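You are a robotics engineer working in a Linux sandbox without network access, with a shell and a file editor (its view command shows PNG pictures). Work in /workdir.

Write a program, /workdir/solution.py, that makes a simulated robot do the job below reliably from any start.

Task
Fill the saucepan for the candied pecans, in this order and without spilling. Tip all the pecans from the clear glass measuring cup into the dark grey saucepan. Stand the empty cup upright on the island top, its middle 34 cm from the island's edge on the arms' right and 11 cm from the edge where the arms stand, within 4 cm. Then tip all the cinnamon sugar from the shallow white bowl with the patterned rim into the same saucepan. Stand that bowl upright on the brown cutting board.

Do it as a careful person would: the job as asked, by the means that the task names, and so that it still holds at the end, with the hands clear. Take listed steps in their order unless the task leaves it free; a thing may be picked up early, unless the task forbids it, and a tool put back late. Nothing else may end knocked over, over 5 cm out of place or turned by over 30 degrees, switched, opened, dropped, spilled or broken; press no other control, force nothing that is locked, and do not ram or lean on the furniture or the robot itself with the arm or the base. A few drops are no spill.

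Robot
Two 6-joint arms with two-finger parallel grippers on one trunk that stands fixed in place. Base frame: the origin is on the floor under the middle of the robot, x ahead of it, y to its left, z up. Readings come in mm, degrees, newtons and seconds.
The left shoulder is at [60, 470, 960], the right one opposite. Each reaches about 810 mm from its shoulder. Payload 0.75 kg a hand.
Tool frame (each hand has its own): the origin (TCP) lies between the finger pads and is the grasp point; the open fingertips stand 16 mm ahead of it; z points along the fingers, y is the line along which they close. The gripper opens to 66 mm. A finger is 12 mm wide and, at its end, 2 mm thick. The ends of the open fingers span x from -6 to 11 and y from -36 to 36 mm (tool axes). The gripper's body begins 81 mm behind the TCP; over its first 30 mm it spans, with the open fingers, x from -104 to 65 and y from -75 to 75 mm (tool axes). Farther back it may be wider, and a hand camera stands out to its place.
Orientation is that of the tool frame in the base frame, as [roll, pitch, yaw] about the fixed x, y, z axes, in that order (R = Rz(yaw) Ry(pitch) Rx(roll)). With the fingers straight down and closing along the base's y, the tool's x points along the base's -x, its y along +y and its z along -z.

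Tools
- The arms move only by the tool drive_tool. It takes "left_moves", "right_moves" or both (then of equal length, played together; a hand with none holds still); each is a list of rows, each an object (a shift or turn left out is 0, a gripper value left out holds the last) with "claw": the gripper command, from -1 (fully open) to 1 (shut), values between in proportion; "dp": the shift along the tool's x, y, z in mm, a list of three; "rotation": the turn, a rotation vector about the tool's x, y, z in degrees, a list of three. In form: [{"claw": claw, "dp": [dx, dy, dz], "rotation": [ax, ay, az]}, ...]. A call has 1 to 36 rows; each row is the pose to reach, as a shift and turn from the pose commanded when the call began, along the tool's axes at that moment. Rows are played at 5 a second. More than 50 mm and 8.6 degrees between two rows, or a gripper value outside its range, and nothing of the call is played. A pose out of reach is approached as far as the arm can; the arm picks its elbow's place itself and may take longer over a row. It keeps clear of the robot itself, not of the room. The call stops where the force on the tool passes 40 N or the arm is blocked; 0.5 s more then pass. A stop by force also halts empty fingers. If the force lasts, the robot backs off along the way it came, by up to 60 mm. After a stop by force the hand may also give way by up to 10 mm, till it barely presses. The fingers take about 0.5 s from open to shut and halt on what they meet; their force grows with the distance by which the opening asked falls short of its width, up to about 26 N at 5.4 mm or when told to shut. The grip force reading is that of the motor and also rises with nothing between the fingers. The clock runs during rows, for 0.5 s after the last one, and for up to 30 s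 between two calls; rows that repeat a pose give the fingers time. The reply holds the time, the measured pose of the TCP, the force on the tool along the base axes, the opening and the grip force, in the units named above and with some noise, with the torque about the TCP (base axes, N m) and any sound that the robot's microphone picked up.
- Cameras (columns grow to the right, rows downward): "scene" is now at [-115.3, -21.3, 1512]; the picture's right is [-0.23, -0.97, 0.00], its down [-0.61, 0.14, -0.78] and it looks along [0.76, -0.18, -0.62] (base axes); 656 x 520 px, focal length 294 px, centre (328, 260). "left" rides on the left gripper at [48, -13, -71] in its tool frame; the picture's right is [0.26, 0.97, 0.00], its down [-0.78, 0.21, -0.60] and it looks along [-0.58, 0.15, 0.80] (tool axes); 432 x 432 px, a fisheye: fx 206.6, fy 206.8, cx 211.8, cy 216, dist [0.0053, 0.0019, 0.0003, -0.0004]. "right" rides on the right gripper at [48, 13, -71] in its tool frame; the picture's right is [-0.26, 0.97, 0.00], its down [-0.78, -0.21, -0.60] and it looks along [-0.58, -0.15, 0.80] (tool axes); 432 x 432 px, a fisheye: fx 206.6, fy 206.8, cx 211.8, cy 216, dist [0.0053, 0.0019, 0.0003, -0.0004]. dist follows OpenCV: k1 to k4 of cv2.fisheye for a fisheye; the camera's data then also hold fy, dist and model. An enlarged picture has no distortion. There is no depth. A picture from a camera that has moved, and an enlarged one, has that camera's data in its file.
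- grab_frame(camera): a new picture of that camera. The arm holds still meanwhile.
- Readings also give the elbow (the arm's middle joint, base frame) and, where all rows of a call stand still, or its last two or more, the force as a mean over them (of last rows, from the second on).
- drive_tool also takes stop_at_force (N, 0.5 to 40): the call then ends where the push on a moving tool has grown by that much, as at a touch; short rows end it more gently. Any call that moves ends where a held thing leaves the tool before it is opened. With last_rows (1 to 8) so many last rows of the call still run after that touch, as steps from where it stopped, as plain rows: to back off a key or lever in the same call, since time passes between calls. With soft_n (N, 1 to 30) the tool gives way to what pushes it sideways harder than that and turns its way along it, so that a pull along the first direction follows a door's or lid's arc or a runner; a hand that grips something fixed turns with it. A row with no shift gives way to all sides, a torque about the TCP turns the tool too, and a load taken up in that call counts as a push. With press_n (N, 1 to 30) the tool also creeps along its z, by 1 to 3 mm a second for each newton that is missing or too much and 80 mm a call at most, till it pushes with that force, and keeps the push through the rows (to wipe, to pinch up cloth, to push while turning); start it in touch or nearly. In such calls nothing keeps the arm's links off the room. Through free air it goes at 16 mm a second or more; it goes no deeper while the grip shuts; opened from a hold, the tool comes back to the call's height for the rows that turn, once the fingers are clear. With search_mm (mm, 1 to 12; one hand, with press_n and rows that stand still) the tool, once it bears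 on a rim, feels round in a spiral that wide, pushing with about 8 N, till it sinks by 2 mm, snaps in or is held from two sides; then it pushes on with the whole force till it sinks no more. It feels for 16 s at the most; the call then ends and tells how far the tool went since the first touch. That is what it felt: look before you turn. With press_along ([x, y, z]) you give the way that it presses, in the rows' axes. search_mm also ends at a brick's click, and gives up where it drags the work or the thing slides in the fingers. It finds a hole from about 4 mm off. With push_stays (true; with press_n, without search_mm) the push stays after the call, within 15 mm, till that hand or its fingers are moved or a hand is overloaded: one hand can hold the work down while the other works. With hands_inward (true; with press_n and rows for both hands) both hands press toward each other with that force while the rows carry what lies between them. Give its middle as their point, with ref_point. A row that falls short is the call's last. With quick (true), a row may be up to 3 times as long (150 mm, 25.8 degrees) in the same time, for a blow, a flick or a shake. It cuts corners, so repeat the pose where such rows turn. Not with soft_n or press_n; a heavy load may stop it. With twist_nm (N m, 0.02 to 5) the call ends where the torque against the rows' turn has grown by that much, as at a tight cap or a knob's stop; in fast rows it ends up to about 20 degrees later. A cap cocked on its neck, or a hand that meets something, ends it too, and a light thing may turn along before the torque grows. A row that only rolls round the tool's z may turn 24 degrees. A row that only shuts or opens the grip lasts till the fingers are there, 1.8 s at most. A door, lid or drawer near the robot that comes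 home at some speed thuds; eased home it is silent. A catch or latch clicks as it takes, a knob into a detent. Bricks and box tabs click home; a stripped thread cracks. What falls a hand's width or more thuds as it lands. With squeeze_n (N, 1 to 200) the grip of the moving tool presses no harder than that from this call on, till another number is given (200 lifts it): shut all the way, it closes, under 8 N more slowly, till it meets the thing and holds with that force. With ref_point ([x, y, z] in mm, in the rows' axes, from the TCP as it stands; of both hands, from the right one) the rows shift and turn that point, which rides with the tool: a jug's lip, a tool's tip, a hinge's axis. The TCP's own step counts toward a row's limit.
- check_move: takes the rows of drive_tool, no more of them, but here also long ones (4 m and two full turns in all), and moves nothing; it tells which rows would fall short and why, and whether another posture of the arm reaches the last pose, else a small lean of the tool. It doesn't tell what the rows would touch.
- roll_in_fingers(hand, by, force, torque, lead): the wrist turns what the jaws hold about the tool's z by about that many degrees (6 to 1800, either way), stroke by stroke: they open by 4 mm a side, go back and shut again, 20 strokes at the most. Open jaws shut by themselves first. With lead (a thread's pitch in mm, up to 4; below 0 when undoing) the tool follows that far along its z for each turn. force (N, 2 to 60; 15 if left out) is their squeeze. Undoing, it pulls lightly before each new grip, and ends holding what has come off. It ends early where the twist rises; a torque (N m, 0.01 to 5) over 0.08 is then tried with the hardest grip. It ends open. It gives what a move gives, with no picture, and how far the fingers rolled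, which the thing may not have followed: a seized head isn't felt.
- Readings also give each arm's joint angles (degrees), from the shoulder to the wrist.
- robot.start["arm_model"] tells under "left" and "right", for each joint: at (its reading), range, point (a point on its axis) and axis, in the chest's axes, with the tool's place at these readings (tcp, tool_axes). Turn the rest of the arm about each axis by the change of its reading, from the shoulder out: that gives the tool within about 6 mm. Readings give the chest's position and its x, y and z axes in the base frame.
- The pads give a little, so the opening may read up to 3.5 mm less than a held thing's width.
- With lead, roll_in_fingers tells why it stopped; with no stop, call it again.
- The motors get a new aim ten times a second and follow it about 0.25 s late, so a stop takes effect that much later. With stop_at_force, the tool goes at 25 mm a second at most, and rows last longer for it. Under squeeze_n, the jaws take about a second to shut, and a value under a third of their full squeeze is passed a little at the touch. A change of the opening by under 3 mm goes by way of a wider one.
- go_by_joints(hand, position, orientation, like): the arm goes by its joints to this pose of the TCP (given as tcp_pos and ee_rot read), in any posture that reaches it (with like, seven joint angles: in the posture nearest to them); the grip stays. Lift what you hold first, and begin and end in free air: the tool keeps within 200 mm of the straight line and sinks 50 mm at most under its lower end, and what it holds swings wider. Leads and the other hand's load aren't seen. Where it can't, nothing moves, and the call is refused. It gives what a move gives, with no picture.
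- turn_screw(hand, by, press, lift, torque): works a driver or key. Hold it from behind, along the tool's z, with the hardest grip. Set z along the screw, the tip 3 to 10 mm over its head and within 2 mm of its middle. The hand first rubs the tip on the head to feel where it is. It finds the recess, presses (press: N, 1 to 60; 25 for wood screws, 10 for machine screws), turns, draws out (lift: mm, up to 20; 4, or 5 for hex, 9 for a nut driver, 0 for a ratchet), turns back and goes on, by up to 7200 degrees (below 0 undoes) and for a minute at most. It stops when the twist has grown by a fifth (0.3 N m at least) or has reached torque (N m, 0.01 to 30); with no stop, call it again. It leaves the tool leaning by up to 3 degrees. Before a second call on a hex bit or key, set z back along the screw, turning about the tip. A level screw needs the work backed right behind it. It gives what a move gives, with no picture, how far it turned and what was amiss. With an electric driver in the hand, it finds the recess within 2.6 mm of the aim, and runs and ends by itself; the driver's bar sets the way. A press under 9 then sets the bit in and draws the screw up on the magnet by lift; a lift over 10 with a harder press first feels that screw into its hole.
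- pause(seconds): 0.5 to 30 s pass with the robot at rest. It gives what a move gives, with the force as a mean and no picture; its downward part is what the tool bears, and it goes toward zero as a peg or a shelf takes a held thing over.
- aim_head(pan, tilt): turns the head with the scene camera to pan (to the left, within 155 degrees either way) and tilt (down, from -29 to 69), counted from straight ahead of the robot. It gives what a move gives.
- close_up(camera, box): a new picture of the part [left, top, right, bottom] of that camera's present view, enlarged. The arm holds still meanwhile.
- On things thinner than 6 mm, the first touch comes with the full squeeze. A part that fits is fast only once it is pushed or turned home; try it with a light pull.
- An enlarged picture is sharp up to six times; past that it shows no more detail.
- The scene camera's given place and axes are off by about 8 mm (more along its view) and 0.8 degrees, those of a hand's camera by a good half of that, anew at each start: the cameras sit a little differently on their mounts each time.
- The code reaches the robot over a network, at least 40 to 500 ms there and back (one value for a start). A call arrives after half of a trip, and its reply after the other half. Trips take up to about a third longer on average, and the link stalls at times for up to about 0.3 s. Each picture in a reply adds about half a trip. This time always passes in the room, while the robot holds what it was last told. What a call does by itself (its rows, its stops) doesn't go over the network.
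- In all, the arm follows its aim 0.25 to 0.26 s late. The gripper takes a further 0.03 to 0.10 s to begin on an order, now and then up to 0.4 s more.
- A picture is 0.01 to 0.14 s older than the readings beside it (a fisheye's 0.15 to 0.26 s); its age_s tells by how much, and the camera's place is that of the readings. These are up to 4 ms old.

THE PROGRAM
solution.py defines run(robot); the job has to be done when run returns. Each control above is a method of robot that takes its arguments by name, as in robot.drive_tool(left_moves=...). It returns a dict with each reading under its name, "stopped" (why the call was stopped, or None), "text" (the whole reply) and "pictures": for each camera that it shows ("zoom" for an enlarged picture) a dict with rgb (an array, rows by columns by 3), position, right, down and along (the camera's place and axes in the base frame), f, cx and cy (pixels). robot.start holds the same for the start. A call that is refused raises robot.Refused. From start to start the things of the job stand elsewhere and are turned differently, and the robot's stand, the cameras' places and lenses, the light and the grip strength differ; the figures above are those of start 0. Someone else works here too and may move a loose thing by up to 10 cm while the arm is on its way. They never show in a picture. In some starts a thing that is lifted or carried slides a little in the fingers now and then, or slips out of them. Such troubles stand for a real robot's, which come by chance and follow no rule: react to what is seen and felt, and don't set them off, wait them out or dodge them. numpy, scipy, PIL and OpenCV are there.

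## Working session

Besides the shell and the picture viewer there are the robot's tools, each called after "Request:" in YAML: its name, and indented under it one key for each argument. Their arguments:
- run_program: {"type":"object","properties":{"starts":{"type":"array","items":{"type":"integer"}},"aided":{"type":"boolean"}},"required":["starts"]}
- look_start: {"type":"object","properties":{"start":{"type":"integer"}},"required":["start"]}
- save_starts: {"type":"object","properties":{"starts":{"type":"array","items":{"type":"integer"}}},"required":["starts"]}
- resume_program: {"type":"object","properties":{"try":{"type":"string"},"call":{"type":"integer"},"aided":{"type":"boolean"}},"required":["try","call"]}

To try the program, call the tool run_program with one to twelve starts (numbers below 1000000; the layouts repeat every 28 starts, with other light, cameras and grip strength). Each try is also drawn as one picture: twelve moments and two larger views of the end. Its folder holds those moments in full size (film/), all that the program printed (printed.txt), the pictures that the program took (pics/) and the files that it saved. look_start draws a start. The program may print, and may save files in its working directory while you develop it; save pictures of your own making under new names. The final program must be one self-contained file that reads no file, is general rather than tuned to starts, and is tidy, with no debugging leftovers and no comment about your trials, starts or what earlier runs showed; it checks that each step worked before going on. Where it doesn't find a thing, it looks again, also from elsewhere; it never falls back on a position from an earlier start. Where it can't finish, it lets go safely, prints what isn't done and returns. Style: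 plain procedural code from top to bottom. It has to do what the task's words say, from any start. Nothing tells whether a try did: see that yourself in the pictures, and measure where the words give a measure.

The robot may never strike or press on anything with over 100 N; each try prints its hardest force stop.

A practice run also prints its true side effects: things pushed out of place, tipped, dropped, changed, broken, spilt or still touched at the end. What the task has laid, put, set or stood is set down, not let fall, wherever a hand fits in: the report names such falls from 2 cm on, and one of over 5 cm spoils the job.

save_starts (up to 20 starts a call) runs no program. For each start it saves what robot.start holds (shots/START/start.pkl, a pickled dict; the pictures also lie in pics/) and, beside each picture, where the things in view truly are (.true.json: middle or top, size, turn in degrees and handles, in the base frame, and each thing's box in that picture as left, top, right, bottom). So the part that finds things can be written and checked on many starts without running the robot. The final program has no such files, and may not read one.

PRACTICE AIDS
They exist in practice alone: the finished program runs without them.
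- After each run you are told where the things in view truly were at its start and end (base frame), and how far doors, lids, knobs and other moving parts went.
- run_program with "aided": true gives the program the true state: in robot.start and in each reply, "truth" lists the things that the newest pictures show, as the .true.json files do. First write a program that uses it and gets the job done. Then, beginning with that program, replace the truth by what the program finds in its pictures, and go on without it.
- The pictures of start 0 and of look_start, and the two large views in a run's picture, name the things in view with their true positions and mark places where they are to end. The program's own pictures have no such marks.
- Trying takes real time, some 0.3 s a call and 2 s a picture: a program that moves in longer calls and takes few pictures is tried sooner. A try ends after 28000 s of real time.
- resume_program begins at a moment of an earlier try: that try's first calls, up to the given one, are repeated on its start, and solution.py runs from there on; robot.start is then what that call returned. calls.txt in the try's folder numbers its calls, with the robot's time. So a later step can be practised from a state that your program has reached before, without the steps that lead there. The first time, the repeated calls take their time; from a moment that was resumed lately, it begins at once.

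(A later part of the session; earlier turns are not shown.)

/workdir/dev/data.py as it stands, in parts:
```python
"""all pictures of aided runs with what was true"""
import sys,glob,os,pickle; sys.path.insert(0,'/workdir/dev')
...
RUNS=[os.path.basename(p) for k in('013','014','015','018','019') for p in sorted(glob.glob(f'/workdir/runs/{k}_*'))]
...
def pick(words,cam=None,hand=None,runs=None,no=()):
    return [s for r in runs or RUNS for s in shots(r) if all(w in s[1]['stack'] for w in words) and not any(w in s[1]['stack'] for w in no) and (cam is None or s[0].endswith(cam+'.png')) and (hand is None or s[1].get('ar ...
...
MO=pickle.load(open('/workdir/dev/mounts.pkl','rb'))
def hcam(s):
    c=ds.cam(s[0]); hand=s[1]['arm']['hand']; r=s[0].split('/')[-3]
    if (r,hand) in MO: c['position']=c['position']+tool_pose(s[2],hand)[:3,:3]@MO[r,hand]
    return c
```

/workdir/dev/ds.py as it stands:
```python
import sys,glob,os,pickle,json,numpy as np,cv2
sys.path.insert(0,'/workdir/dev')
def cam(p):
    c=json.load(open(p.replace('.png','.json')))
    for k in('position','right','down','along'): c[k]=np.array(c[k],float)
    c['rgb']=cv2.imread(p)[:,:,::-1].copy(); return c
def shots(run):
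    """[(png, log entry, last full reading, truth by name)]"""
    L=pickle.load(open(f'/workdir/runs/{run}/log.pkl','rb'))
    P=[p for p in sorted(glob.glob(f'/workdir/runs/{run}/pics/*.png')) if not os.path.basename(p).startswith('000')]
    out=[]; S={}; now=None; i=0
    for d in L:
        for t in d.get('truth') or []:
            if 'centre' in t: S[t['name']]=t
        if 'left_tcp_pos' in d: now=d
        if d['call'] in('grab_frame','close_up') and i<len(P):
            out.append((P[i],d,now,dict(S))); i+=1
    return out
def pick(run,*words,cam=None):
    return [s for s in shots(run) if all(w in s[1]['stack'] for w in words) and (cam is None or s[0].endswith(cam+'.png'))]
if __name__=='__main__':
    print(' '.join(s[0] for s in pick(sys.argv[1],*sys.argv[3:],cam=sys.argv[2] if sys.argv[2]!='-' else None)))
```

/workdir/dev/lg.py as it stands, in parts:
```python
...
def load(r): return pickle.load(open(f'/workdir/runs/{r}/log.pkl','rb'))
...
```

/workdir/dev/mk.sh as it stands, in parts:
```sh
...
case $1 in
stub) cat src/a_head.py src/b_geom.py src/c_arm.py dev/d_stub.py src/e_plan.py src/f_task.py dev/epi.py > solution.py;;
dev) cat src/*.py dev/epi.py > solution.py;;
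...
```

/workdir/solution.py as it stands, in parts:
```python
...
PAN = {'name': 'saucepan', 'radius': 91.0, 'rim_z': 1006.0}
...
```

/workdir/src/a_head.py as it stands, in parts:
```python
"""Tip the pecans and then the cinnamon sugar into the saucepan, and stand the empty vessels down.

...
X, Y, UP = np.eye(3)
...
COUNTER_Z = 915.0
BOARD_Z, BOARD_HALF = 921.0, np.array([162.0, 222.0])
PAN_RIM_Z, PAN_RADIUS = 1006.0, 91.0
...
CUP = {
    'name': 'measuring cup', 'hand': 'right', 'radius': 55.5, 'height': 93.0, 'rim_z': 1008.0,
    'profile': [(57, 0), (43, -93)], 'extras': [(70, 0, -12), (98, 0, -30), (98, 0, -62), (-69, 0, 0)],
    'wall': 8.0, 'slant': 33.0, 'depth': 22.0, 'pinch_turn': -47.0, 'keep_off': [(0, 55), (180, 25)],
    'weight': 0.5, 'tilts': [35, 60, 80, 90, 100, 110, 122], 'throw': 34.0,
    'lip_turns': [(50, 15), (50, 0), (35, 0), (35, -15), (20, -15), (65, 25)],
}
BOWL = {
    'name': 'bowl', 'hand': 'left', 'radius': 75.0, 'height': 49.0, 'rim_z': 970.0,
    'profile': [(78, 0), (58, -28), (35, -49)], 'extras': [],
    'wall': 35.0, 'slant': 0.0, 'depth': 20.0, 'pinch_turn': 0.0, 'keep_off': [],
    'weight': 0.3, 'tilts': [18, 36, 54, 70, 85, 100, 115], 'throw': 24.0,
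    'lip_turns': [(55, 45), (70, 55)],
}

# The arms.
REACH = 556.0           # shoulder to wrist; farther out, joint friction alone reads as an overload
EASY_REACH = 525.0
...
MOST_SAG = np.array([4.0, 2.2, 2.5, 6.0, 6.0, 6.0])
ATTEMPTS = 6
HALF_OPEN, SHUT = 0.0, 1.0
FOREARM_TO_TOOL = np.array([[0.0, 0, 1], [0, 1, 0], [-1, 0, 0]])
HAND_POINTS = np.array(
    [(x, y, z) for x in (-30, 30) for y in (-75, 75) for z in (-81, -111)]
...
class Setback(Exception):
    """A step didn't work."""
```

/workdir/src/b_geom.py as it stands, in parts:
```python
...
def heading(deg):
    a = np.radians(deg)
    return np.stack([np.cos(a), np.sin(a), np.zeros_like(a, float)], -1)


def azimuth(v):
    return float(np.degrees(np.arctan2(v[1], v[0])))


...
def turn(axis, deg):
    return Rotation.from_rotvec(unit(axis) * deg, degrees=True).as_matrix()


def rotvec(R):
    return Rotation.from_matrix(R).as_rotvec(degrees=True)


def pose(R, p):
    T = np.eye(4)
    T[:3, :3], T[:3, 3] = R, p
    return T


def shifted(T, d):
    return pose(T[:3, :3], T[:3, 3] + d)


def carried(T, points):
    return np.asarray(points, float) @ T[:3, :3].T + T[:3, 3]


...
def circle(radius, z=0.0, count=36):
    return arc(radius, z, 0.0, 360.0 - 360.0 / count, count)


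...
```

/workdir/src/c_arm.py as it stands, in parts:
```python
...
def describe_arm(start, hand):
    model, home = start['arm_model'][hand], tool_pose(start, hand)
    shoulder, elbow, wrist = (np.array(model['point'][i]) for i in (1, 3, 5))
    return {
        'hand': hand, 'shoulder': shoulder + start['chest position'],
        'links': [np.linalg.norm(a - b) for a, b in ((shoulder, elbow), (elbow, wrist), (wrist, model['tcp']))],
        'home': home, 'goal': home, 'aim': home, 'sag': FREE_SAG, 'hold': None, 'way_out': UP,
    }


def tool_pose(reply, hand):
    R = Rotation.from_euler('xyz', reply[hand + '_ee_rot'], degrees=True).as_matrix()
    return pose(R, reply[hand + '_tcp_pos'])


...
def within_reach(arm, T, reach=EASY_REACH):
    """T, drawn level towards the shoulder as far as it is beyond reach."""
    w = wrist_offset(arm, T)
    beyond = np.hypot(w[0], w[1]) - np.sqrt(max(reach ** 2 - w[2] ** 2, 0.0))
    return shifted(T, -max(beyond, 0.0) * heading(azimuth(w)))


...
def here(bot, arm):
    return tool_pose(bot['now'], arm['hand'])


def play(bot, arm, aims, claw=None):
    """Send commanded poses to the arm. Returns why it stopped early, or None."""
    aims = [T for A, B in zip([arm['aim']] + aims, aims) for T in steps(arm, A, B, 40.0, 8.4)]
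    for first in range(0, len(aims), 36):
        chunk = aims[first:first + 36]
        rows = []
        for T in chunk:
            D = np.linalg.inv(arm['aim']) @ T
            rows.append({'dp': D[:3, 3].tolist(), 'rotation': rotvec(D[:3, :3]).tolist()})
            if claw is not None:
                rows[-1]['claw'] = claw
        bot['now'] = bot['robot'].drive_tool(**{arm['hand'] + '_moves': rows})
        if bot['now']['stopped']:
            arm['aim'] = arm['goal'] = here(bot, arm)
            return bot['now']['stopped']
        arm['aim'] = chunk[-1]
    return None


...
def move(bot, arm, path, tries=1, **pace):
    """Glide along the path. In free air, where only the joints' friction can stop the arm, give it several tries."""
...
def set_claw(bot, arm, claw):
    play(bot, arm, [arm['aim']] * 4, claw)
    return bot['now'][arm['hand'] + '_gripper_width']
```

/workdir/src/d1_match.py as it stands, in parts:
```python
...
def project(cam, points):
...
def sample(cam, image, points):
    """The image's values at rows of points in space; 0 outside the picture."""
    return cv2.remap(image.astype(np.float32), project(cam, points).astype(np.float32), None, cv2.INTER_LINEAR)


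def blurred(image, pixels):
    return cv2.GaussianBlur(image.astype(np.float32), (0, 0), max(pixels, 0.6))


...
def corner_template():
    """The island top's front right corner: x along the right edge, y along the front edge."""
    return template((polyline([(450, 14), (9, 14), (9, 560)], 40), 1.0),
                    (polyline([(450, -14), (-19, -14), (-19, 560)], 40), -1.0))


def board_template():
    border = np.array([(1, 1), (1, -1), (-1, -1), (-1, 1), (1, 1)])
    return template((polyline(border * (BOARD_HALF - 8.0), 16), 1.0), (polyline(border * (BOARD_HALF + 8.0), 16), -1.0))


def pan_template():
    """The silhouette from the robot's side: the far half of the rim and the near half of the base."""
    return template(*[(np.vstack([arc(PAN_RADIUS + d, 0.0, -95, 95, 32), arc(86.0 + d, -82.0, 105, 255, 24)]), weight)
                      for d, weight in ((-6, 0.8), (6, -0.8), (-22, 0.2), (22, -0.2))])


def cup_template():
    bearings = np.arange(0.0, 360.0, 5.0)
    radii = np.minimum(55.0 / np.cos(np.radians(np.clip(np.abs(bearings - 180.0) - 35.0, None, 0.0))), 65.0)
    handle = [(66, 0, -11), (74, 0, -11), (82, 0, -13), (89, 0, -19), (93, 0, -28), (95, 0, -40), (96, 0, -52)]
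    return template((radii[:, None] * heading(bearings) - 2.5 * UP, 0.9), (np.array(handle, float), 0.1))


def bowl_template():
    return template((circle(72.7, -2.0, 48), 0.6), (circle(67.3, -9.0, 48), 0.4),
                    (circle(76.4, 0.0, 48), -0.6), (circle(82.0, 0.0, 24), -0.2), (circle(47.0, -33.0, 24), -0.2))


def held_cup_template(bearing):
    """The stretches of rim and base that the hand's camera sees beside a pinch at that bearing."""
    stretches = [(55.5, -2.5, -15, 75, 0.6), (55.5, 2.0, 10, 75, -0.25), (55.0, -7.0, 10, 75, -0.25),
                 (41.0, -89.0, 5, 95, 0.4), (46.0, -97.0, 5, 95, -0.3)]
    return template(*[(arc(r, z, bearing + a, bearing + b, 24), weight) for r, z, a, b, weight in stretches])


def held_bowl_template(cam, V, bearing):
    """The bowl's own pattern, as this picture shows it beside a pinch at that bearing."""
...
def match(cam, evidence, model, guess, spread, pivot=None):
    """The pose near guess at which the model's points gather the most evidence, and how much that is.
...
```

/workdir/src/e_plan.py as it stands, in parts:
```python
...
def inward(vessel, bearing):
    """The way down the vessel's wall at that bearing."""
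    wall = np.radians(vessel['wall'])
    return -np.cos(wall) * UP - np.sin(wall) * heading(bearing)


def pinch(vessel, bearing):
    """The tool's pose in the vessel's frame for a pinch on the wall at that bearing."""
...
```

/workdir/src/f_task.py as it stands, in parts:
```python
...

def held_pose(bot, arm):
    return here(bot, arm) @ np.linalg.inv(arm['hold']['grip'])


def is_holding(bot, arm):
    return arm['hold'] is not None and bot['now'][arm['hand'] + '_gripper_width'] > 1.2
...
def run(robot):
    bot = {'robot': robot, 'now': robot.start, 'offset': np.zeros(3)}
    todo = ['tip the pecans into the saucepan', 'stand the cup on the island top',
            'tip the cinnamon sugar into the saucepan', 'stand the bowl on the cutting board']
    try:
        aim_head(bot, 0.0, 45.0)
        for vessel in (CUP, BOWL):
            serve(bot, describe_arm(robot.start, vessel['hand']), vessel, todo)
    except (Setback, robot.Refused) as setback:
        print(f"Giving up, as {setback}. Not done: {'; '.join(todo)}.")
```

```bash
cd /workdir; cat > src/d2_look.py <<'EOF'
# ---------------------------------------------------------------- looking

# For each thing: its evidence and template, the least score that counts as finding it with the head's and with a
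# hand's camera, the half width of the view that is searched, the search's spread, and the places searched round.
LOOKS = {
    'measuring cup': (glass_edges, cup_template(), 0.55, 0.55, 200.0, [170, 130, 25, 0, 0, 180],
                      [(x, y, CUP['rim_z']) for x in (480, 680) for y in (-220, -60, -400)]),
    'bowl': (china_pattern, bowl_template(), 0.3, 0.24, 200.0, [170, 130, 25, 0, 0, 0],
             [(x, y, BOWL['rim_z']) for x in (540, 400) for y in (220, 60, 400)]),
    'saucepan': (dark_grey, pan_template(), 0.45, 0.45, 280.0, [190, 190, 0, 0, 0, 0],
                 [(490, y, PAN_RIM_Z) for y in (0, 250, -250)]),
    'cutting board': (brown_wood, board_template(), 0.25, 0.25, None, [250, 400, 0, 0, 0, 90], [(550, 0, BOARD_Z)]),
    "island's corner": (pale_stone, corner_template(), 0.6, 0.6, None, [150, 250, 0, 0, 0, 20],
                        [(350, -520, COUNTER_Z)]),
}


def camera_data(picture):
    return {**picture, **{key: np.array(picture[key], float) for key in ('position', 'right', 'down', 'along')}}


def head_picture(bot, place=None, half=None):
    """The head camera's picture; with half, enlarged to that far either side of the place."""
    if half is None:
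        cam = bot['wide'] = camera_data(bot['robot'].grab_frame(camera='scene')['pictures']['scene'])
    else:
        wide = bot['wide']
        size = np.array(wide['rgb'].shape[1::-1])
        reach = np.minimum(half * wide['f'] / abs((place - wide['position']) @ wide['along']) * size / size[0], size / 2)
        middle = np.clip(project(wide, place - bot['offset']), reach, size - reach)
        box = np.r_[middle - reach, middle + reach].astype(int).tolist()
        cam = camera_data(bot['robot'].close_up(camera='scene', box=box)['pictures']['zoom'])
    return {**cam, 'position': cam['position'] + bot['offset']}


def aim_head(bot, view):
    if view != bot['view']:
        bot['now'], bot['view'] = bot['robot'].aim_head(pan=view[0], tilt=view[1]), view
        head_picture(bot)


def hand_picture(bot, arm):
    cam = camera_data(bot['robot'].grab_frame(camera=arm['hand'])['pictures'][arm['hand']])
    return {**cam, 'position': cam['position'] + here(bot, arm)[:3, :3] @ arm['mount']}


def mount_error(start, hand):
    """How far the hand's camera is from its given place, in the tool's axes, judged by the open fingertips."""
    cam, T = camera_data(start['pictures'][hand]), tool_pose(start, hand)
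    red, half = blurred(cam['rgb'][..., 0], 0.7), start[hand + '_gripper_width'] / 2
    pixels = np.indices(red.shape).T.swapaxes(0, 1)[..., ::-1]
    tips, seen = np.array([(7.5, -half, 16.0), (7.5, half, 16.0)]), []
    for side, point in zip((-1, 1), tips):
        tip, root = project(cam, carried(T, [point, (0.0, side * (half + 12.0), -10.0)]))
        near = np.linalg.norm(pixels - tip, axis=-1) < 38
        dark = np.percentile(red[np.linalg.norm(pixels - root, axis=-1) < 30], 20)
        finger = np.uint8(near & (red < np.sqrt(dark * np.percentile(red[near], 70))))
        count, labels, stats, _ = cv2.connectedComponentsWithStats(cv2.morphologyEx(finger, cv2.MORPH_OPEN, np.ones((2, 2))))
        if count < 2:
            return np.zeros(3)
        finger = pixels[labels == 1 + stats[1:, cv2.CC_STAT_AREA].argmax()]
        seen.append(finger[(finger @ (tip - root)).argmax()])
    fit = least_squares(lambda shift: (project(cam, carried(T, tips - shift)) - seen).ravel(), np.zeros(3))
    return fit.x if np.linalg.norm(fit.fun) < 3.5 and np.linalg.norm(fit.x) < 18.0 else np.zeros(3)


def find(bot, arm, name):
    """The thing's pose: sought with the head from one view after another, and then with the hand if that is free."""
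    evidence, model, least, _, half, spread, places = LOOKS[name]
    places = np.array(places, float)
    for view, place in itertools.product(HEAD_VIEWS, places):
        aim_head(bot, view)
        V, score = match(head_picture(bot, place, half), evidence, model, pose(np.eye(3), place), spread)
        if score > least:
            return V
    for place in places if arm['hold'] is None else []:
        lookout = pose(turn(UP, azimuth(place - arm['shoulder'])) @ turn(Y, -25.0) @ arm['home'][:3, :3], place)
        move(bot, arm, [within_reach(arm, shifted(lookout, (LOOKOUT_Z - place[2]) * UP))], tries=3, mm=35, deg=8)
        V, score = match(hand_picture(bot, arm), evidence, model, pose(np.eye(3), place), spread)
        if score > least:
            return V
    raise Setback(f'the {name} is nowhere to be seen')


def see_vessel(bot, arm, vessel, V, shift):
    """The vessel's pose as the hand's camera has it, if it is within shift of V."""
    evidence, model, _, least = LOOKS[vessel['name']][:4]
    spread = [shift, shift, 22, 8, 8, 20 if vessel is CUP else 0]
    seen, score = match(hand_picture(bot, arm), evidence, model, V, spread)
    return seen if score > least else None


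def align_cameras(bot, vessel, V):
    """Shift the head camera's place so that it has the vessel where the hand's camera has it."""
    evidence, model, least = LOOKS[vessel['name']][:3]
    upright = pose(turn(UP, azimuth(V[:3, 0])), [*V[:2, 3], vessel['rim_z']])
    seen, score = match(head_picture(bot, upright[:3, 3], 150.0), evidence, model, upright, [45, 45, 40, 0, 0, 15])
    if score > least:
        bot['offset'] = bot['offset'] + upright[:3, 3] - seen[:3, 3]


def pan_has_moved(bot, pan):
    """Whether the pan, which the hand may half hide, shows somewhere else."""
    cam = head_picture(bot, pan, 250.0)
    P, score = match(cam, dark_grey, pan_template(), pose(np.eye(3), pan), [130, 130, 0, 0, 0, 0])
    return score > 0.3 and np.linalg.norm(P[:3, 3] - pan) > 25.0


def measure_grip(bot, arm):
    """Update the tool's pose in the held vessel's frame from the hand's camera. Tells whether that saw it clearly."""
    hold, cam, T = arm['hold'], hand_picture(bot, arm), here(bot, arm)
    vessel, bearing = hold['vessel'], hold['bearing']
    evidence, V = LOOKS[vessel['name']][0], held_pose(bot, arm)
    down, along = inward(vessel, bearing), heading(bearing - 90.0)
    wall = pose(np.c_[along, np.cross(down, along), down], hold['grip'][:3, 3])
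    if hold['model'] is None and vessel is BOWL:
        V = match(cam, evidence, bowl_template(), V, [0, 8, 0, 8, 20, 8], V @ wall)[0]
        hold['model'] = held_bowl_template(cam, V, bearing)
    elif hold['model'] is None:
        hold['model'] = held_cup_template(bearing)
    V, score = match(cam, evidence, hold['model'], V, vessel['play'], V @ wall)
    if score > 0.35:
        hold['grip'] = np.linalg.inv(V) @ T
    return score > 0.35


def is_empty(bot, arm):
    """Whether the held vessel's floor shows no dark patch."""
    cam, V, vessel = hand_picture(bot, arm), held_pose(bot, arm), arm['hold']['vessel']
    floor = np.vstack([circle(r, 9.0 - vessel['height'], 4 * r) for r in range(3, 28, 3)])
    green = sample(cam, cv2.medianBlur(cam['rgb'][..., 1].copy(), 7), carried(V, floor)[None])
    return np.mean(green < 0.55 * np.percentile(cam['rgb'][..., 1], 90)) < 0.06


EOF
python3 - <<'EOF'
p='src/a_head.py'; s=open(p).read()
s=s.replace("""    'lip_turns': [(50, 15), (50, 0), (35, 0), (35, -15), (20, -15), (65, 25)],
""","""    'lip_turns': [(50, 15), (50, 0), (35, 0), (35, -15), (20, -15), (65, 25)], 'play': [0, 2.5, 22, 12, 35, 3],
""").replace("""    'lip_turns': [(55, 45), (70, 55)],
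""","""    'lip_turns': [(55, 45), (70, 55)], 'play': [8, 2, 15, 10, 25, 6],
""").replace("""ATTEMPTS = 6
""","""ATTEMPTS = 6
HEAD_VIEWS = [(0.0, 45.0), (-25.0, 50.0), (25.0, 50.0)]     # pan and tilt
LOOKOUT_Z = 1170.0
""").replace("'radius': 75.0, 'height': 49.0","'radius': 73.0, 'height': 49.0")
open(p,'w').write(s)
p='src/c_arm.py'; s=open(p).read()
s=s.replace("""'hold': None, 'way_out': UP,
""","""'hold': None, 'way_out': UP,
        'mount': mount_error(start, hand),
""")
s=s.replace('''def play(bot, arm''','''def held_pose(bot, arm):
    return here(bot, arm) @ np.linalg.inv(arm['hold']['grip'])


def play(bot, arm''')
open(p,'w').write(s)
EOF
cd dev; cat > t16.py <<'EOF'
from data import *
from types import SimpleNamespace
for r in RUNS[::3]:
  line=r
  for hand,v in(('right',CUP),('left',BOWL)):
    S=pick(['measure_grip'],hand,hand,[r])
    for s in(S[3],S[-1]):
        h=s[1]['arm']['hold']; cam=hcam(s); V=tool_pose(s[2],hand)@np.linalg.inv(pinch(v,h['bearing']))
        floor = np.vstack([circle(r, 9.0 - v['height'], 4 * r) for r in range(3, 28, 3)])
        green = sample(cam, cv2.medianBlur(cam['rgb'][..., 1].copy(), 7), carried(V, floor)[None])/np.percentile(cam['rgb'][..., 1], 90)
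        line+=' | %.2f  p5 %.2f p50 %.2f'%(np.mean(green<0.55),np.percentile(green,5),np.median(green))
  print(line)
st=pickle.load(open('/workdir/shots/0/start.pkl','rb')); print({k:type(v) for k,v in st['pictures']['left'].items()}); print(mount_error(st,'left'),mount_error(st,'right'),MO['013_start0','left'],MO['013_start0','right'])
EOF
python3 t16.py
```

```text
013_start0 | 0.86  p5 0.33 p50 0.43 | 0.00  p5 0.78 p50 0.88 | 0.99  p5 0.28 p50 0.38 | 0.00  p5 1.00 p50 1.01
014_start11 | 0.87  p5 0.40 p50 0.49 | 0.00  p5 0.77 p50 0.92 | 1.00  p5 0.30 p50 0.38 | 0.02  p5 1.03 p50 1.10
014_start3 | 0.66  p5 0.41 p50 0.52 | 0.00  p5 0.85 p50 1.00 | 1.00  p5 0.30 p50 0.38 | 0.00  p5 1.02 p50 1.05
014_start6 | 0.88  p5 0.33 p50 0.41 | 0.00  p5 0.66 p50 0.87 | 0.62  p5 0.34 p50 0.50 | 0.00  p5 1.04 p50 1.12
014_start9 | 0.51  p5 0.40 p50 0.55 | 0.00  p5 0.78 p50 0.94 | 0.91  p5 0.30 p50 0.38 | 0.06  p5 0.39 p50 1.05
015_start14 | 0.72  p5 0.35 p50 0.46 | 0.00  p5 0.80 p50 0.92 | 1.00  p5 0.31 p50 0.38 | 0.00  p5 1.00 p50 1.06
015_start17 | 0.97  p5 0.32 p50 0.43 | 0.03  p5 0.62 p50 0.86 | 0.92  p5 0.29 p50 0.39 | 0.46  p5 0.32 p50 0.67
015_start20 | 0.86  p5 0.36 p50 0.46 | 0.00  p5 0.78 p50 0.89 | 1.00  p5 0.27 p50 0.36 | 0.00  p5 1.01 p50 1.08
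015_start23 | 0.92  p5 0.32 p50 0.48 | 0.00  p5 0.77 p50 0.90 | 0.96  p5 0.31 p50 0.40 | 0.04  p5 0.76 p50 1.10
018_start2 | 0.61  p5 0.40 p50 0.50 | 0.00  p5 0.77 p50 0.93 | 0.93  p5 0.28 p50 0.38 | 0.00  p5 1.04 p50 1.09
019_start25 | 0.68  p5 0.35 p50 0.46 | 0.00  p5 0.79 p50 0.90 | 0.87  p5 0.29 p50 0.37 | 0.00  p5 1.02 p50 1.09
019_start28 | 0.90  p5 0.37 p50 0.46 | 0.00  p5 0.81 p50 1.00 | 1.00  p5 0.28 p50 0.36 | 0.04  p5 0.95 p50 1.06
019_start31 | 0.96  p5 0.39 p50 0.46 | 0.00  p5 0.78 p50 0.92 | 0.65  p5 0.34 p50 0.47 | 0.00  p5 1.00 p50 1.02
019_start38 | 0.72  p5 0.43 p50 0.51 | 0.00  p5 0.85 p50 0.92 | 1.00  p5 0.31 p50 0.38 | 0.00  p5 1.00 p50 1.00
{'position': <class 'numpy.ndarray'>, 'right': <class 'numpy.ndarray'>, 'down': <class 'numpy.ndarray'>, 'along': <class 'numpy.ndarray'>, 'f': <class 'float'>, 'cx': <class 'float'>, 'cy': <class 'float'>, 'fy': <class 'float'>, 'dist': <class 'numpy.ndarray'>, 'model': <class 'str'>, 'age_s': <class 'float'>, 'rgb': <class 'numpy.ndarray'>}
[-1.51 -2.71  4.54] [ 3.15  2.72 -7.72] [-1.51 -2.71  4.54] [ 3.15  2.72 -7.72]
```

Request:
run_program:
  starts: [0,17]
  aided: true

```text
start 0: the program ran to its end; ended at 157 s after 107 calls; force stops 0; side effects: none; picture: runs/020_start0/film.png
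truly, at the start (base frame, mm): glass measuring cup middle [484.0, -179.0, 961.0], turned -75.0 degrees; saucepan middle [548.0, 47.0, 988.0], turned 0.0 degrees; island top middle [940.0, 427.0, 898.0], turned 90.0 degrees; patterned bowl middle [494.0, 235.0, 946.0], turned 91.0 degrees
truly, at the end (base frame, mm): glass measuring cup middle [408.0, -159.0, 961.0], turned -71.0 degrees; saucepan middle [548.0, 47.0, 988.0], turned 0.0 degrees; island top middle [940.0, 427.0, 898.0], turned 90.0 degrees; patterned bowl middle [507.0, 240.0, 946.0], turned 90.0 degrees
truly, parts that move: island top drawer slides from 0 (shut) to 390 (open) mm: 0 at the start, 0 to 0 on the way, 0 at the end

start 17: the program ran to its end; ended at 217 s after 150 calls; force stops 0; side effects: none; picture: runs/020_start17/film.png
truly, at the start (base frame, mm): glass measuring cup middle [484.0, -129.0, 961.0], turned -75.0 degrees; saucepan middle [548.0, 97.0, 988.0], turned 0.0 degrees; island top middle [940.0, 477.0, 898.0], turned 90.0 degrees; patterned bowl middle [536.0, 299.0, 946.0], turned -169.0 degrees
truly, at the end (base frame, mm): glass measuring cup middle [407.0, -113.0, 961.0], turned -78.0 degrees; saucepan middle [548.0, 97.0, 988.0], turned 0.0 degrees; island top middle [940.0, 477.0, 898.0], turned 90.0 degrees; patterned bowl middle [534.0, 296.0, 946.0], turned -175.0 degrees; cutting board top [572.0, 156.0, 921.0], turned 90.0 degrees
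truly, parts that move: island top drawer slides from 0 (shut) to 390 (open) mm: 0 at the start, 0 to 0 on the way, 0 at the end
Setback: the saucepan has been moved.
```

```bash
cd /workdir/dev; cat > lg.py <<'EOF'
import sys,pickle,numpy as np,glob
exec(''.join(open(f'/workdir/src/{f}.py').read() for f in ('a_head','b_geom','c_arm','e_plan')))
np.set_printoptions(suppress=True,linewidth=250)
def load(r): return pickle.load(open(f'/workdir/runs/{r}/log.pkl','rb'))
N={'right':'glass measuring cup','left':'patterned bowl'}
VS={'right':CUP,'left':BOWL}
def gripinfo(d,f,T):
    h=d['arm']['hold']; v=VS[d['arm']['hand']]; b=h['bearing']; G0=pinch(v,b); G=np.linalg.inv(f['V'])@T
    down=inward(v,b); al=heading(b-90); P=pose(np.c_[al,np.cross(down,al),down],G0[:3,3]); D=np.linalg.inv(P)@G0@np.linalg.inv(G)@P; rv=rotvec(D[:3,:3])
    return -G[2,3]/np.cos(np.radians(v['wall'])),D[1,3],*rv
if __name__=='__main__':
    L=load(sys.argv[1]); a=int(sys.argv[2]) if len(sys.argv)>2 else 0; b=int(sys.argv[3]) if len(sys.argv)>3 else 9999
    S={}; h='right'; last=None
    for d in L:
        for t in d.get('truth') or []:
            if 'centre' in t: S[t['name']]=t
        if 'arm' in d: h=d['arm']['hand']
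        if 'left_tcp_pos' in d: now=d
        if not a<=d['n']<=b: continue
        st='>'.join(x for x in d['stack'] if x not in('run','serve','play','glide','move','f','bring','hand_picture','head_picture','check_hold'))
        if d['call'] in('grab_frame','close_up'):
            s=''
            for f in d.get('fits',[]):
                V=f['V']; s+=' [%.2f %s yaw%.0f tilt%.0f]'%(f['score'],V[:3,3].round().astype(int),azimuth(V[:3,0]),np.degrees(np.arccos(np.clip(V[2,2],-1,1))))
                if 'measure_grip' in d['stack']: s+=' d%.0f y%.0f h%.0f t%.0f s%.0f'%gripinfo(d,f,tool_pose(now,h))
            print(d['n'],'   pic',d['pics'][0],st,s); continue
        t=S.get(N[h]); p=S.get('saucepan'); T=tool_pose(d,h)
        s='%d t%.0f %s p%s'%(d['n'],d['time_s'],st,T[:3,3].round().astype(int))
        if 'arm' in d: s+=' sag%s'%d['arm']['sag'][:4].round(1)
        s+=' F%s w%.1f'%(np.round(d[h+'_ft_force']).astype(int),d[h+'_gripper_width'])
        if t: s+=' V%s y%d t%d z%s'%(np.int_(t['centre']),t['yaw'],t['tilt'],np.int_(t['foot_top_z']))
        if p and (p['centre'],p['yaw'])!=last: s+=' PAN%s y%d'%(np.int_(p['centre']),p['yaw']); last=(p['centre'],p['yaw'])
        print(s,d['stopped'] or '', 'SOUND' if 'sound' in d['text'] else '')
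EOF
python3 lg.py 020_start17 | cut -c1-190
```

```text
0 t0  p[ 300 -470 1158] F[ 0 -1  0] w66.1 V[ 484 -129  961] y-75 t0 z[ 915 1008] PAN[548  97 988] y0  
1 t1 find>aim_head p[ 300 -470 1158] sag[ 0.   0.6 -0.3  0. ] F[ 0  0 -1] w66.1 V[ 484 -129  961] y-75 t0 z[ 915 1008]  
2    pic scene find>aim_head 
3    pic scene find  [0.97 [ 308 -461  915] yaw1 tilt0]
4    pic zoom pick_up>hover_over>find  [0.89 [ 495 -142 1006] yaw107 tilt0]
5 t5 pick_up>hover_over p[ 445 -128 1089] sag[ 0.   0.6 -0.3  0. ] F[-14 -10  -7] w32.9 V[ 484 -129  961] y-75 t0 z[ 915 1008]  
6    pic right pick_up>hover_over>see_vessel  [0.96 [ 489 -143 1003] yaw105 tilt2]
7    pic zoom pick_up>align_cameras  [0.81 [ 491 -141 1009] yaw108 tilt0]
8 t7 pick_up p[ 428 -131 1042] sag[-0.9  0.9  0.4  1.4] F[14 10  5] w32.9 V[ 484 -129  961] y-75 t0 z[ 915 1008]  
9    pic right pick_up>see_vessel  [0.86 [ 490 -149 1001] yaw100 tilt2]
10 t9 pick_up>settle p[ 435 -133 1031] sag[-1.7  0.7 -0.1  1.7] F[16  8  2] w32.9 V[ 484 -129  961] y-75 t0 z[ 915 1008]  
11 t10 pick_up p[ 438 -130  997] sag[ 0.2  0.8 -0.3  1.5] F[2 2 6] w32.9 V[ 484 -129  961] y-75 t0 z[ 915 1008]  
12 t12 pick_up p[ 442 -132  982] sag[-0.8  0.9  0.5  1.8] F[2 2 8] w32.9 V[ 484 -129  961] y-75 t0 z[ 915 1008]  
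13 t13 pick_up>set_claw p[ 443 -133  983] sag[0.1 0.9 0.6 1. ] F[ 1 -2  6] w8.8 V[ 481 -130  964] y-77 t5 z[ 913 1016]  
14    pic right pick_up>measure_grip  [0.87 [ 492 -151 1005] yaw100 tilt3] d21 y-0 h-2 t-0 s-0
15 t15 lift p[ 441 -134  998] sag[0.1 0.9 0.6 1. ] F[  2   1 -15] w7.4 V[ 478 -128  974] y-72 t6 z[ 919 1029]  
16    pic right lift>measure_grip  [0.85 [ 491 -153 1016] yaw100 tilt9] d24 y-1 h3 t6 s-1
17 t17 lift p[ 439 -131 1039] sag[ 0.2  1.8 -0.6  2.8] F[  1   0 -16] w7.4 V[ 478 -127 1017] y-72 t1 z[ 969 1066]  
18    pic right lift>measure_grip  [0.90 [ 487 -147 1063] yaw101 tilt1] d24 y-1 h1 t6 s-1
19 t18 lift p[ 441 -130 1071] sag[-0.7  1.6 -1.2  1.6] F[ -5  -2 -14] w7.4 V[ 479 -127 1048] y-73 t0 z[1001 1095]  
20    pic right lift>measure_grip  [0.92 [ 489 -148 1092] yaw99 tilt3] d23 y-1 h2 t6 s-0
21 t20 lift p[ 442 -135 1104] sag[-2.9  1.6 -0.8  1.9] F[-17 -11 -16] w7.4 V[ 481 -131 1083] y-72 t1 z[1034 1131]  
22    pic right lift>measure_grip  [0.93 [ 490 -151 1128] yaw101 tilt1] d23 y-1 h1 t6 s-0
23    pic zoom tip_out>find  [0.90 [ 453  103 1006] yaw0 tilt0]
24 t25 tip_out p[ 247   21 1134] sag[-1.5  1.3 -0.6  1.9] F[-5 -6 -5] w7.2 V[ 263   52 1105] y-40 t33 z[1019 1191]  
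25    pic right tip_out>measure_grip  [0.87 [ 302   37 1129] yaw134 tilt35] d21 y1 h4 t4 s-3
26 t29 tip_out p[ 326  107 1130] sag[-1.1  1.6  1.   4. ] F[-16 -19 -10] w7.2 V[ 342  141 1104] y-64 t58 z[1006 1202]  
27    pic right tip_out>measure_grip  [0.85 [ 382  107 1109] yaw106 tilt58] d21 y3 h1 t5 s-3
28    pic zoom tip_out>pan_has_moved  [0.43 [ 422   90 1006] yaw0 tilt0]
29 t32 tip_out p[ 243   52 1139] sag[-1.5  1.4 -0.8  4.8] F[-14 -17 -12] w7.2 V[ 241   90 1113] y-33 t58 z[1015 1210]  
30 t33 tip_out p[ 233   41 1168] sag[-1.5  1.4 -0.8  4.8] F[10 12 -6] w7.2 V[ 231   79 1142] y-33 t58 z[1044 1240]  
31 t35 tip_out p[ 239    9 1198] sag[-1.5  1.4 -0.8  4.8] F[ 6  5 -8] w7.2 V[ 255   42 1171] y-37 t33 z[1085 1256]  
32 t37 tip_out p[ 245   18 1136] sag[-1.5  1.4 -0.8  4.8] F[8 9 2] w7.2 V[ 261   51 1109] y-36 t34 z[1024 1194]  
33 t41 tip_out p[ 440 -130 1098] sag[-1.5  1.4 -0.8  4.8] F[11 10 -3] w7.2 V[ 479 -126 1075] y-72 t1 z[1027 1122]  
34 t42 let_go p[ 441 -132 1019] sag[-1.8  1.8 -0.5  2.4] F[17 13 -3] w7.2 V[ 479 -124  997] y-71 t6 z[ 941 1053]  
35    pic right let_go>measure_grip  [0.87 [ 495 -147 1034] yaw104 tilt8] d20 y2 h4 t5 s-3
36 t44 let_go>set_down p[ 440 -133 1006] sag[-0.8  1.8  0.3  1.7] F[9 6 1] w7.2 V[ 479 -130  986] y-75 t3 z[ 936 1035]  
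37 t45 let_go>set_down p[ 438 -132  995] sag[0.5 1.7 0.7 2.1] F[2 1 2] w7.2 V[ 477 -128  975] y-75 t3 z[ 924 1025]  
38 t46 let_go>set_down p[ 438 -132  986] sag[0.5 1.7 0.7 2.1] F[3 0 3] w7.2 V[ 477 -128  966] y-75 t3 z[ 916 1017]  
39 t47 let_go>set_down p[ 438 -131  984] sag[0.5 1.7 0.7 2.1] F[ 5  3 13] w7.2 V[ 478 -127  964] y-75 t4 z[ 913 1015]  
40 t48 let_go>set_down p[ 439 -130  983] sag[0.5 1.7 0.7 2.1] F[ 6  3 14] w7.2 V[ 478 -127  964] y-75 t5 z[ 913 1016]  
41 t49 let_go>set_down>withdraw p[ 439 -130  983] sag[ 0.   0.6 -0.3  0. ] F[-1  1  0] w7.2 V[ 478 -126  964] y-75 t5 z[ 913 1016]  
42 t51 let_go>set_down>withdraw>set_claw p[ 439 -130  984] sag[ 0.   0.6 -0.3  0. ] F[1 2 0] w33.1 V[ 481 -126  961] y-74 t0 z[ 915 1008]  
43 t52 let_go>set_down>withdraw p[ 437 -131 1008] sag[ 0.   0.6 -0.3  0. ] F[ 1 -1 -9] w33.1 V[ 481 -126  961] y-74 t0 z[ 915 1008]  
44 t53 let_go>set_down>withdraw p[ 431 -129 1042] sag[-1.8  0.8  0.5  4.1] F[ 0 -1 -9] w33.1 V[ 481 -126  961] y-74 t0 z[ 915 1008]  
45 t54 let_go>set_down>withdraw p[ 430 -133 1100] sag[-1.3  1.1  1.1  2.5] F[ 1 -1 -8] w33.1 V[ 481 -126  961] y-74 t0 z[ 915 1008]  
46 t57 let_go p[ 298 -466 1158] sag[-0.7  0.5 -0.6  2.8] F[11  1  8] w33.1 V[ 481 -126  961] y-74 t0 z[ 915 1008]  
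47    pic scene find  [0.97 [ 305 -463  915] yaw1 tilt0]
48    pic zoom pick_up>hover_over>find  [0.89 [ 487 -140 1006] yaw109 tilt0]
49 t61 pick_up>hover_over p[ 443 -128 1080] sag[-2.9 -0.6 -1.6  1. ] F[-13 -10  -7] w33.1 V[ 481 -126  961] y-74 t0 z[ 915 1008]  
50    pic right pick_up>hover_over>see_vessel  [0.98 [ 486 -142 1003] yaw105 tilt2]
51    pic zoom pick_up>align_cameras  [0.79 [ 488 -140 1006] yaw107 tilt0]
52 t64 pick_up p[ 427 -129 1046] sag[ 0.4  0.9 -0.6  0.7] F[16 10  4] w33.1 V[ 481 -126  961] y-74 t0 z[ 915 1008]  
53    pic right pick_up>see_vessel  [0.91 [ 487 -147 1003] yaw102 tilt1]
54 t65 pick_up>settle p[ 430 -132 1035] sag[-0.8  0.7  0.   1.8] F[14  8  4] w33.1 V[ 481 -126  961] y-74 t0 z[ 915 1008]  
55 t66 pick_up p[ 434 -129  996] sag[0.4 0.8 0.5 1.8] F[2 2 5] w33.1 V[ 481 -126  961] y-74 t0 z[ 915 1008]  
56 t68 pick_up p[ 435 -133  983] sag[-1.   1.1  0.5  1.2] F[1 3 6] w33.1 V[ 481 -126  961] y-74 t0 z[ 915 1008]  
57 t69 pick_up>set_claw p[ 438 -134  983] sag[-0.2  1.  -0.1  0.4] F[3 1 8] w7.7 V[ 477 -127  964] y-75 t5 z[ 912 1016]  
58    pic right pick_up>measure_grip  [0.88 [ 486 -149 1007] yaw103 tilt4] d22 y-1 h-3 t2 s-1
59 t71 lift p[ 437 -137 1006] sag[-0.2  1.  -0.1  0.4] F[-15 -12 -10] w6.7 V[ 475 -130  980] y-75 t5 z[ 927 1033]  
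60    pic right lift>measure_grip  [0.83 [ 487 -153 1024] yaw101 tilt6] d23 y-1 h1 t5 s-1
61 t73 lift p[ 438 -131 1038] sag[-0.2  1.1 -1.   3.9] F[  1   0 -14] w6.7 V[ 477 -126 1015] y-74 t2 z[ 966 1063]  
62    pic right lift>measure_grip  [0.92 [ 488 -146 1059] yaw103 tilt2] d23 y-1 h2 t5 s-1
63 t75 lift p[ 436 -131 1072] sag[ 1.5  1.6 -0.7  1.9] F[  2   0 -15] w6.7 V[ 476 -126 1049] y-75 t1 z[1001 1098]  
64    pic right lift>measure_grip  [0.93 [ 486 -146 1093] yaw103 tilt1] d22 y-0 h2 t5 s-1
65 t76 lift p[ 436 -132 1106] sag[-0.1  1.5 -1.3  2.2] F[-14 -10 -17] w6.7 V[ 477 -127 1084] y-75 t1 z[1035 1132]  
66    pic right lift>measure_grip  [0.94 [ 487 -146 1128] yaw103 tilt1] d22 y0 h2 t5 s-2
67    pic zoom tip_out>find  [0.92 [ 453  102 1006] yaw0 tilt0]
68 t81 tip_out p[ 245   18 1135] sag[-1.   1.2 -1.5  2.5] F[-12 -16 -14] w6.7 V[ 262   51 1105] y-44 t32 z[1018 1193]  
69    pic right tip_out>measure_grip  [0.89 [ 300   34 1130] yaw134 tilt34] d21 y1 h3 t4 s-2
70 t85 tip_out p[ 330  108 1133] sag[-2.2  1.6  0.2  4.2] F[-16 -20 -11] w6.7 V[ 346  144 1107] y-71 t58 z[1006 1207]  
71    pic right tip_out>measure_grip  [0.84 [ 385  107 1112] yaw105 tilt58] d21 y2 h1 t4 s-1
72    pic zoom tip_out>pan_has_moved  [0.42 [ 431   97 1006] yaw0 tilt0]
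73 t89 tip_out p[ 376  126 1128] sag[-0.8  1.6 -0.4  4.7] F[-11 -13  -4] w6.7 V[ 388  162 1098] y-119 t78 z[ 995 1201]  
74 t97 tip_out p[ 451   91 1160] sag[-0.8  1.6 -0.4  4.7] F[12 13  0] w6.5 V[ 453  136 1140] y-178 t118 z[1036 1245]  
75 t99 tip_out p[ 450   91 1160] sag[-0.8  1.6 -0.4  4.7] F[ 3  4 -6] w6.5 V[ 451  136 1141] y-178 t118 z[1036 1245]  
76 t100 tip_out p[ 450   91 1160] sag[-0.8  1.6 -0.4  4.7] F[ 3  4 -4] w6.5 V[ 451  136 1141] y-178 t118 z[1036 1245]  
77    pic zoom tip_out 
78 t104 tip_out p[ 279   24 1159] sag[-0.8  1.6 -0.4  4.7] F[ 7  7 -4] w6.5 V[ 243   51 1137] y-118 t118 z[1033 1242]  
79 t106 tip_out p[ 273   17 1196] sag[-0.8  1.6 -0.4  4.7] F[15 14 -6] w6.5 V[ 237   44 1174] y-118 t118 z[1070 1279]  
80 t111 tip_out p[ 243   17 1164] sag[-0.8  1.6 -0.4  4.7] F[11 12 -2] w6.5 V[ 260   51 1136] y-41 t33 z[1050 1223]  
81 t112 tip_out p[ 245   19 1139] sag[-0.8  1.6 -0.4  4.7] F[ 9 12  4] w6.5 V[ 261   54 1112] y-41 t34 z[1025 1198]  
82 t116 tip_out p[ 435 -131 1104] sag[-0.8  1.6 -0.4  4.7] F[14 11  2] w6.5 V[ 475 -125 1082] y-74 t0 z[1035 1128]  
83    pic right measure_grip  [0.73 [ 490 -145 1121] yaw104 tilt2] d19 y3 h3 t4 s-2
84    pic right is_empty 
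85 t118 set_down p[ 358 -120 1103] sag[ 0.2  1.6 -0.3  2.1] F[14 14  3] w6.5 V[ 400 -114 1082] y-75 t3 z[1033 1131]  
86 t120 set_down p[ 356 -120 1006] sag[-1.4  1.5 -0.6  2.8] F[-1  2  4] w6.5 V[ 397 -114  985] y-75 t2 z[ 936 1034]  
87 t121 set_down p[ 359 -120  999] sag[-2.   1.2 -1.3  1. ] F[1 2 3] w6.5 V[ 399 -113  978] y-75 t2 z[ 929 1026]  
88 t122 set_down p[ 361 -120  990] sag[-2.   1.2 -1.3  1. ] F[2 0 3] w6.5 V[ 401 -115  969] y-76 t2 z[ 920 1017]  
89 t123 set_down p[ 362 -120  984] sag[-2.   1.2 -1.3  1. ] F[1 2 8] w6.5 V[ 402 -115  963] y-76 t2 z[ 914 1012]  
90 t124 set_down p[ 362 -120  983] sag[-2.   1.2 -1.3  1. ] F[ 2  4 17] w6.5 V[ 403 -114  963] y-77 t3 z[ 913 1012]  
91 t125 set_down p[ 363 -119  983] sag[-2.   1.2 -1.3  1. ] F[-1  0 22] w6.7 V[ 404 -114  963] y-77 t3 z[ 914 1013]  
92 t126 set_down>withdraw p[ 363 -119  983] sag[ 0.   0.6 -0.3  0. ] F[-3 -3  1] w6.7 V[ 404 -114  963] y-77 t3 z[ 914 1013]  
93 t128 set_down>withdraw>set_claw p[ 363 -119  983] sag[ 0.   0.6 -0.3  0. ] F[4 4 2] w32.6 V[ 407 -113  961] y-78 t0 z[ 915 1008]  
94 t130 set_down>withdraw p[ 361 -121 1007] sag[ 0.   0.6 -0.3  0. ] F[  1  -1 -10] w32.6 V[ 407 -113  961] y-78 t0 z[ 915 1008]  
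95 t131 set_down>withdraw p[ 354 -118 1044] sag[ 0.   0.6 -0.7  2.4] F[ 0 -1 -9] w32.6 V[ 407 -113  961] y-78 t0 z[ 915 1008]  
96 t132 set_down>withdraw p[ 355 -118 1099] sag[-1.5  0.5 -0.5  2.9] F[ 0  1 -8] w32.6 V[ 407 -113  961] y-78 t0 z[ 915 1008]  
97 t135  p[ 301 -468 1158] sag[-1.4  0.5 -0.8  2.4] F[ 1  1 -8] w32.6 V[ 407 -113  961] y-78 t0 z[ 915 1008]  
98    pic scene check_placed>find  [0.97 [ 305 -464  915] yaw1 tilt0]
99    pic zoom check_placed>find  [0.87 [ 410 -129 1009] yaw105 tilt0]
100    pic scene find  [0.48 [569 161 921] yaw-0 tilt0]
101    pic zoom pick_up>hover_over>find  [0.58 [532 304 969] yaw0 tilt0]
102 t140 pick_up>hover_over p[ 471  324 1059] sag[ 0.   0.6 -0.3  0. ] F[2 1 7] w32.9 V[536 299 946] y-169 t0 z[921 970]  
103    pic left pick_up>hover_over>see_vessel  [0.53 [533 302 951] yaw-0 tilt8]
104 t142 pick_up p[445 336 990] sag[-0.2  0.6 -0.4 -0. ] F[15 -6  2] w32.9 V[536 299 946] y-169 t0 z[921 970]  
105    pic left pick_up>see_vessel  [0.44 [537 314 952] yaw-0 tilt8]
106 t144 pick_up>settle p[451 344 988] sag[ 0.6  0.5 -0.2 -1.9] F[-13   2  -4] w32.9 V[536 299 946] y-169 t0 z[921 970]  
107 t145 pick_up p[469 337 956] sag[ 1.   0.4 -0.  -0.3] F[-3  1  5] w32.9 V[536 299 946] y-169 t0 z[921 970]  
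108 t146 pick_up p[474 332 941] sag[-0.4  0.5  0.2  0. ] F[-9  4  2] w32.9 V[536 299 946] y-169 t0 z[921 970]  
109 t148 pick_up>set_claw p[479 331 947] sag[ 0.1  0.5 -0.  -0.8] F[-2  2  7] w4.9 V[531 299 947] y-172 t2 z[918 975]  
110    pic left pick_up>measure_grip  [0.42 [538 316 958] yaw3 tilt6] d15 y-3 h-1 t3 s-0 [1.02 [537 316 959] yaw3 tilt6] d16 y-3 h-1 t3 s-1
111 t150 lift p[476 332 966] sag[ 0.1  0.5 -0.  -0.8] F[  2  -1 -12] w4.9 V[527 299 959] y-176 t4 z[926 991]  
112    pic left lift>measure_grip  [0.95 [534 312 974] yaw-2 tilt10] d18 y-2 h1 t2 s1
113 t153 lift p[479 332 999] sag[-0.5  0.9 -0.8 -0.1] F[  3  -1 -12] w4.9 V[531 301 995] y-174 t2 z[ 968 1023]  
114    pic left lift>measure_grip  [0.97 [ 538  314 1009] yaw-1 tilt8] d18 y-2 h1 t3 s1
115 t155 lift p[ 480  331 1030] sag[-0.4  1.1 -0.3 -1.7] F[  1  -1 -12] w4.9 V[ 532  302 1027] y-173 t1 z[1000 1053]  
116    pic left lift>measure_grip  [0.97 [ 537  313 1041] yaw-0 tilt8] d18 y-2 h2 t2 s1
117 t157 lift p[ 477  332 1058] sag[ 0.2  1.3  0.2 -2.4] F[  2   0 -13] w4.9 V[ 530  304 1055] y-173 t1 z[1029 1081]  
118    pic left lift>measure_grip  [0.97 [ 535  314 1069] yaw-1 tilt8] d18 y-2 h2 t3 s1
119    pic zoom tip_out>find  [0.92 [ 453  102 1006] yaw0 tilt0]
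120 t161 tip_out p[ 335  163 1079] sag[-0.   1.  -0.6 -2. ] F[ -9  18 -11] w4.9 V[ 393  156 1083] y-142 t17 z[1030 1136]  
121    pic left tip_out>measure_grip  [0.69 [ 394  175 1086] yaw33 tilt18] d18 y-3 h1 t3 s1
122 t165 tip_out p[ 370  188 1088] sag[ 2.5  0.8 -1.  -0.5] F[-10  16 -12] w4.9 V[ 429  167 1087] y-161 t37 z[1009 1166]  
123    pic left tip_out>measure_grip  [0.80 [ 431  179 1087] yaw15 tilt36] d18 y-2 h1 t3 s2
124    pic zoom tip_out>pan_has_moved  [0.54 [ 450  105 1006] yaw0 tilt0]
125 t169 tip_out p[ 404  198 1105] sag[ 1.2  1.4 -0.3 -0.3] F[-13  15 -12] w4.9 V[ 456  160 1100] y174 t57 z[1011 1189]  
126 t177 tip_out p[ 438  164 1135] sag[ 1.2  1.4 -0.3 -0.3] F[ 11 -20   2] w4.7 V[ 468  105 1123] y136 t95 z[1041 1204]  
127 t182 tip_out p[ 416  136 1138] sag[ 1.2  1.4 -0.3 -0.3] F[ 3 -1  4] w4.7 V[ 440   71 1123] y126 t121 z[1036 1210]  
128 t185 tip_out p[ 416  136 1136] sag[ 1.2  1.4 -0.3 -0.3] F[ 0  4 -5] w4.7 V[ 440   71 1121] y126 t121 z[1033 1209]  
129 t187 tip_out p[ 416  136 1136] sag[ 1.2  1.4 -0.3 -0.3] F[ 0  4 -5] w4.7 V[ 440   71 1121] y126 t121 z[1034 1209]  
130    pic zoom tip_out 
131 t188 tip_out p[ 415  135 1136] sag[ 1.2  1.4 -0.3 -0.3] F[ 0  2 -5] w4.7 V[ 439   71 1122] y126 t120 z[1034 1209]  
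132 t189 tip_out p[ 410  150 1165] sag[ 1.2  1.4 -0.3 -0.3] F[  7 -18  -1] w4.7 V[ 434   86 1152] y127 t120 z[1065 1239]  
133 t196 tip_out p[ 338  165 1084] sag[ 1.2  1.4 -0.3 -0.3] F[-9 16 -9] w4.9 V[ 396  159 1088] y-141 t16 z[1036 1141]  
134 t196 tip_out p[ 339  164 1083] sag[ 1.2  1.4 -0.3 -0.3] F[ 4 -9  6] w4.9 V[ 397  158 1088] y-141 t16 z[1036 1140]  
135 t200 tip_out p[ 477  332 1059] sag[ 1.2  1.4 -0.3 -0.3] F[18 -4  2] w4.9 V[ 531  303 1057] y-173 t1 z[1031 1083]  
136    pic left measure_grip  [0.99 [ 535  314 1070] yaw-1 tilt8] d17 y-3 h1 t2 s2
137    pic left is_empty 
138 t203 set_down p[479 333 965] sag[ 1.6  0.9 -1.1 -0.8] F[2 1 6] w4.9 V[531 301 962] y-174 t1 z[935 988]  
139 t204 set_down p[480 330 956] sag[-0.8  0.8 -0.8 -0.4] F[3 1 6] w4.7 V[531 298 952] y-174 t1 z[926 978]  
140 t205 set_down p[480 330 949] sag[-0.8  0.8 -0.8 -0.4] F[4 0 7] w4.7 V[531 297 946] y-174 t1 z[921 971]  
141 t206 set_down p[482 330 948] sag[-0.8  0.8 -0.8 -0.4] F[ 0  0 11] w4.7 V[532 296 946] y-174 t1 z[920 972]  
142 t207 set_down p[483 330 947] sag[-0.8  0.8 -0.8 -0.4] F[-2  0 17] w4.7 V[533 296 947] y-174 t2 z[918 975]  
143 t208 set_down>withdraw p[482 330 947] sag[ 0.   0.6 -0.3  0. ] F[ 2 -2 -5] w4.7 V[533 296 947] y-175 t2 z[918 975]  
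144 t210 set_down>withdraw>set_claw p[482 331 947] sag[ 0.   0.6 -0.3  0. ] F[ 1 -1 -4] w32.8 V[534 296 946] y-175 t0 z[921 970]  
145 t211 set_down>withdraw p[471 338 968] sag[ 0.   0.6 -0.3  0. ] F[16 -4 -2] w32.8 V[534 296 946] y-175 t0 z[921 970]  
146 t212 set_down>withdraw p[ 456  345 1000] sag[ 0.2  0.6 -0.1 -2.2] F[13 -4 -2] w32.8 V[534 296 946] y-175 t0 z[921 970]  
147 t213 set_down>withdraw p[ 455  345 1096] sag[ 0.9  0.4 -0.2 -2.3] F[ 1  0 -9] w32.8 V[534 296 946] y-175 t0 z[921 970]  
148 t216  p[ 301  469 1161] sag[-0.6  0.5 -1.3 -0.3] F[ 1 -1 -8] w32.8 V[534 296 946] y-175 t0 z[921 970]  
149    pic scene check_placed>find  [0.48 [568 161 921] yaw-0 tilt0]
150    pic zoom check_placed>find  [0.58 [529 300 970] yaw0 tilt0]
```

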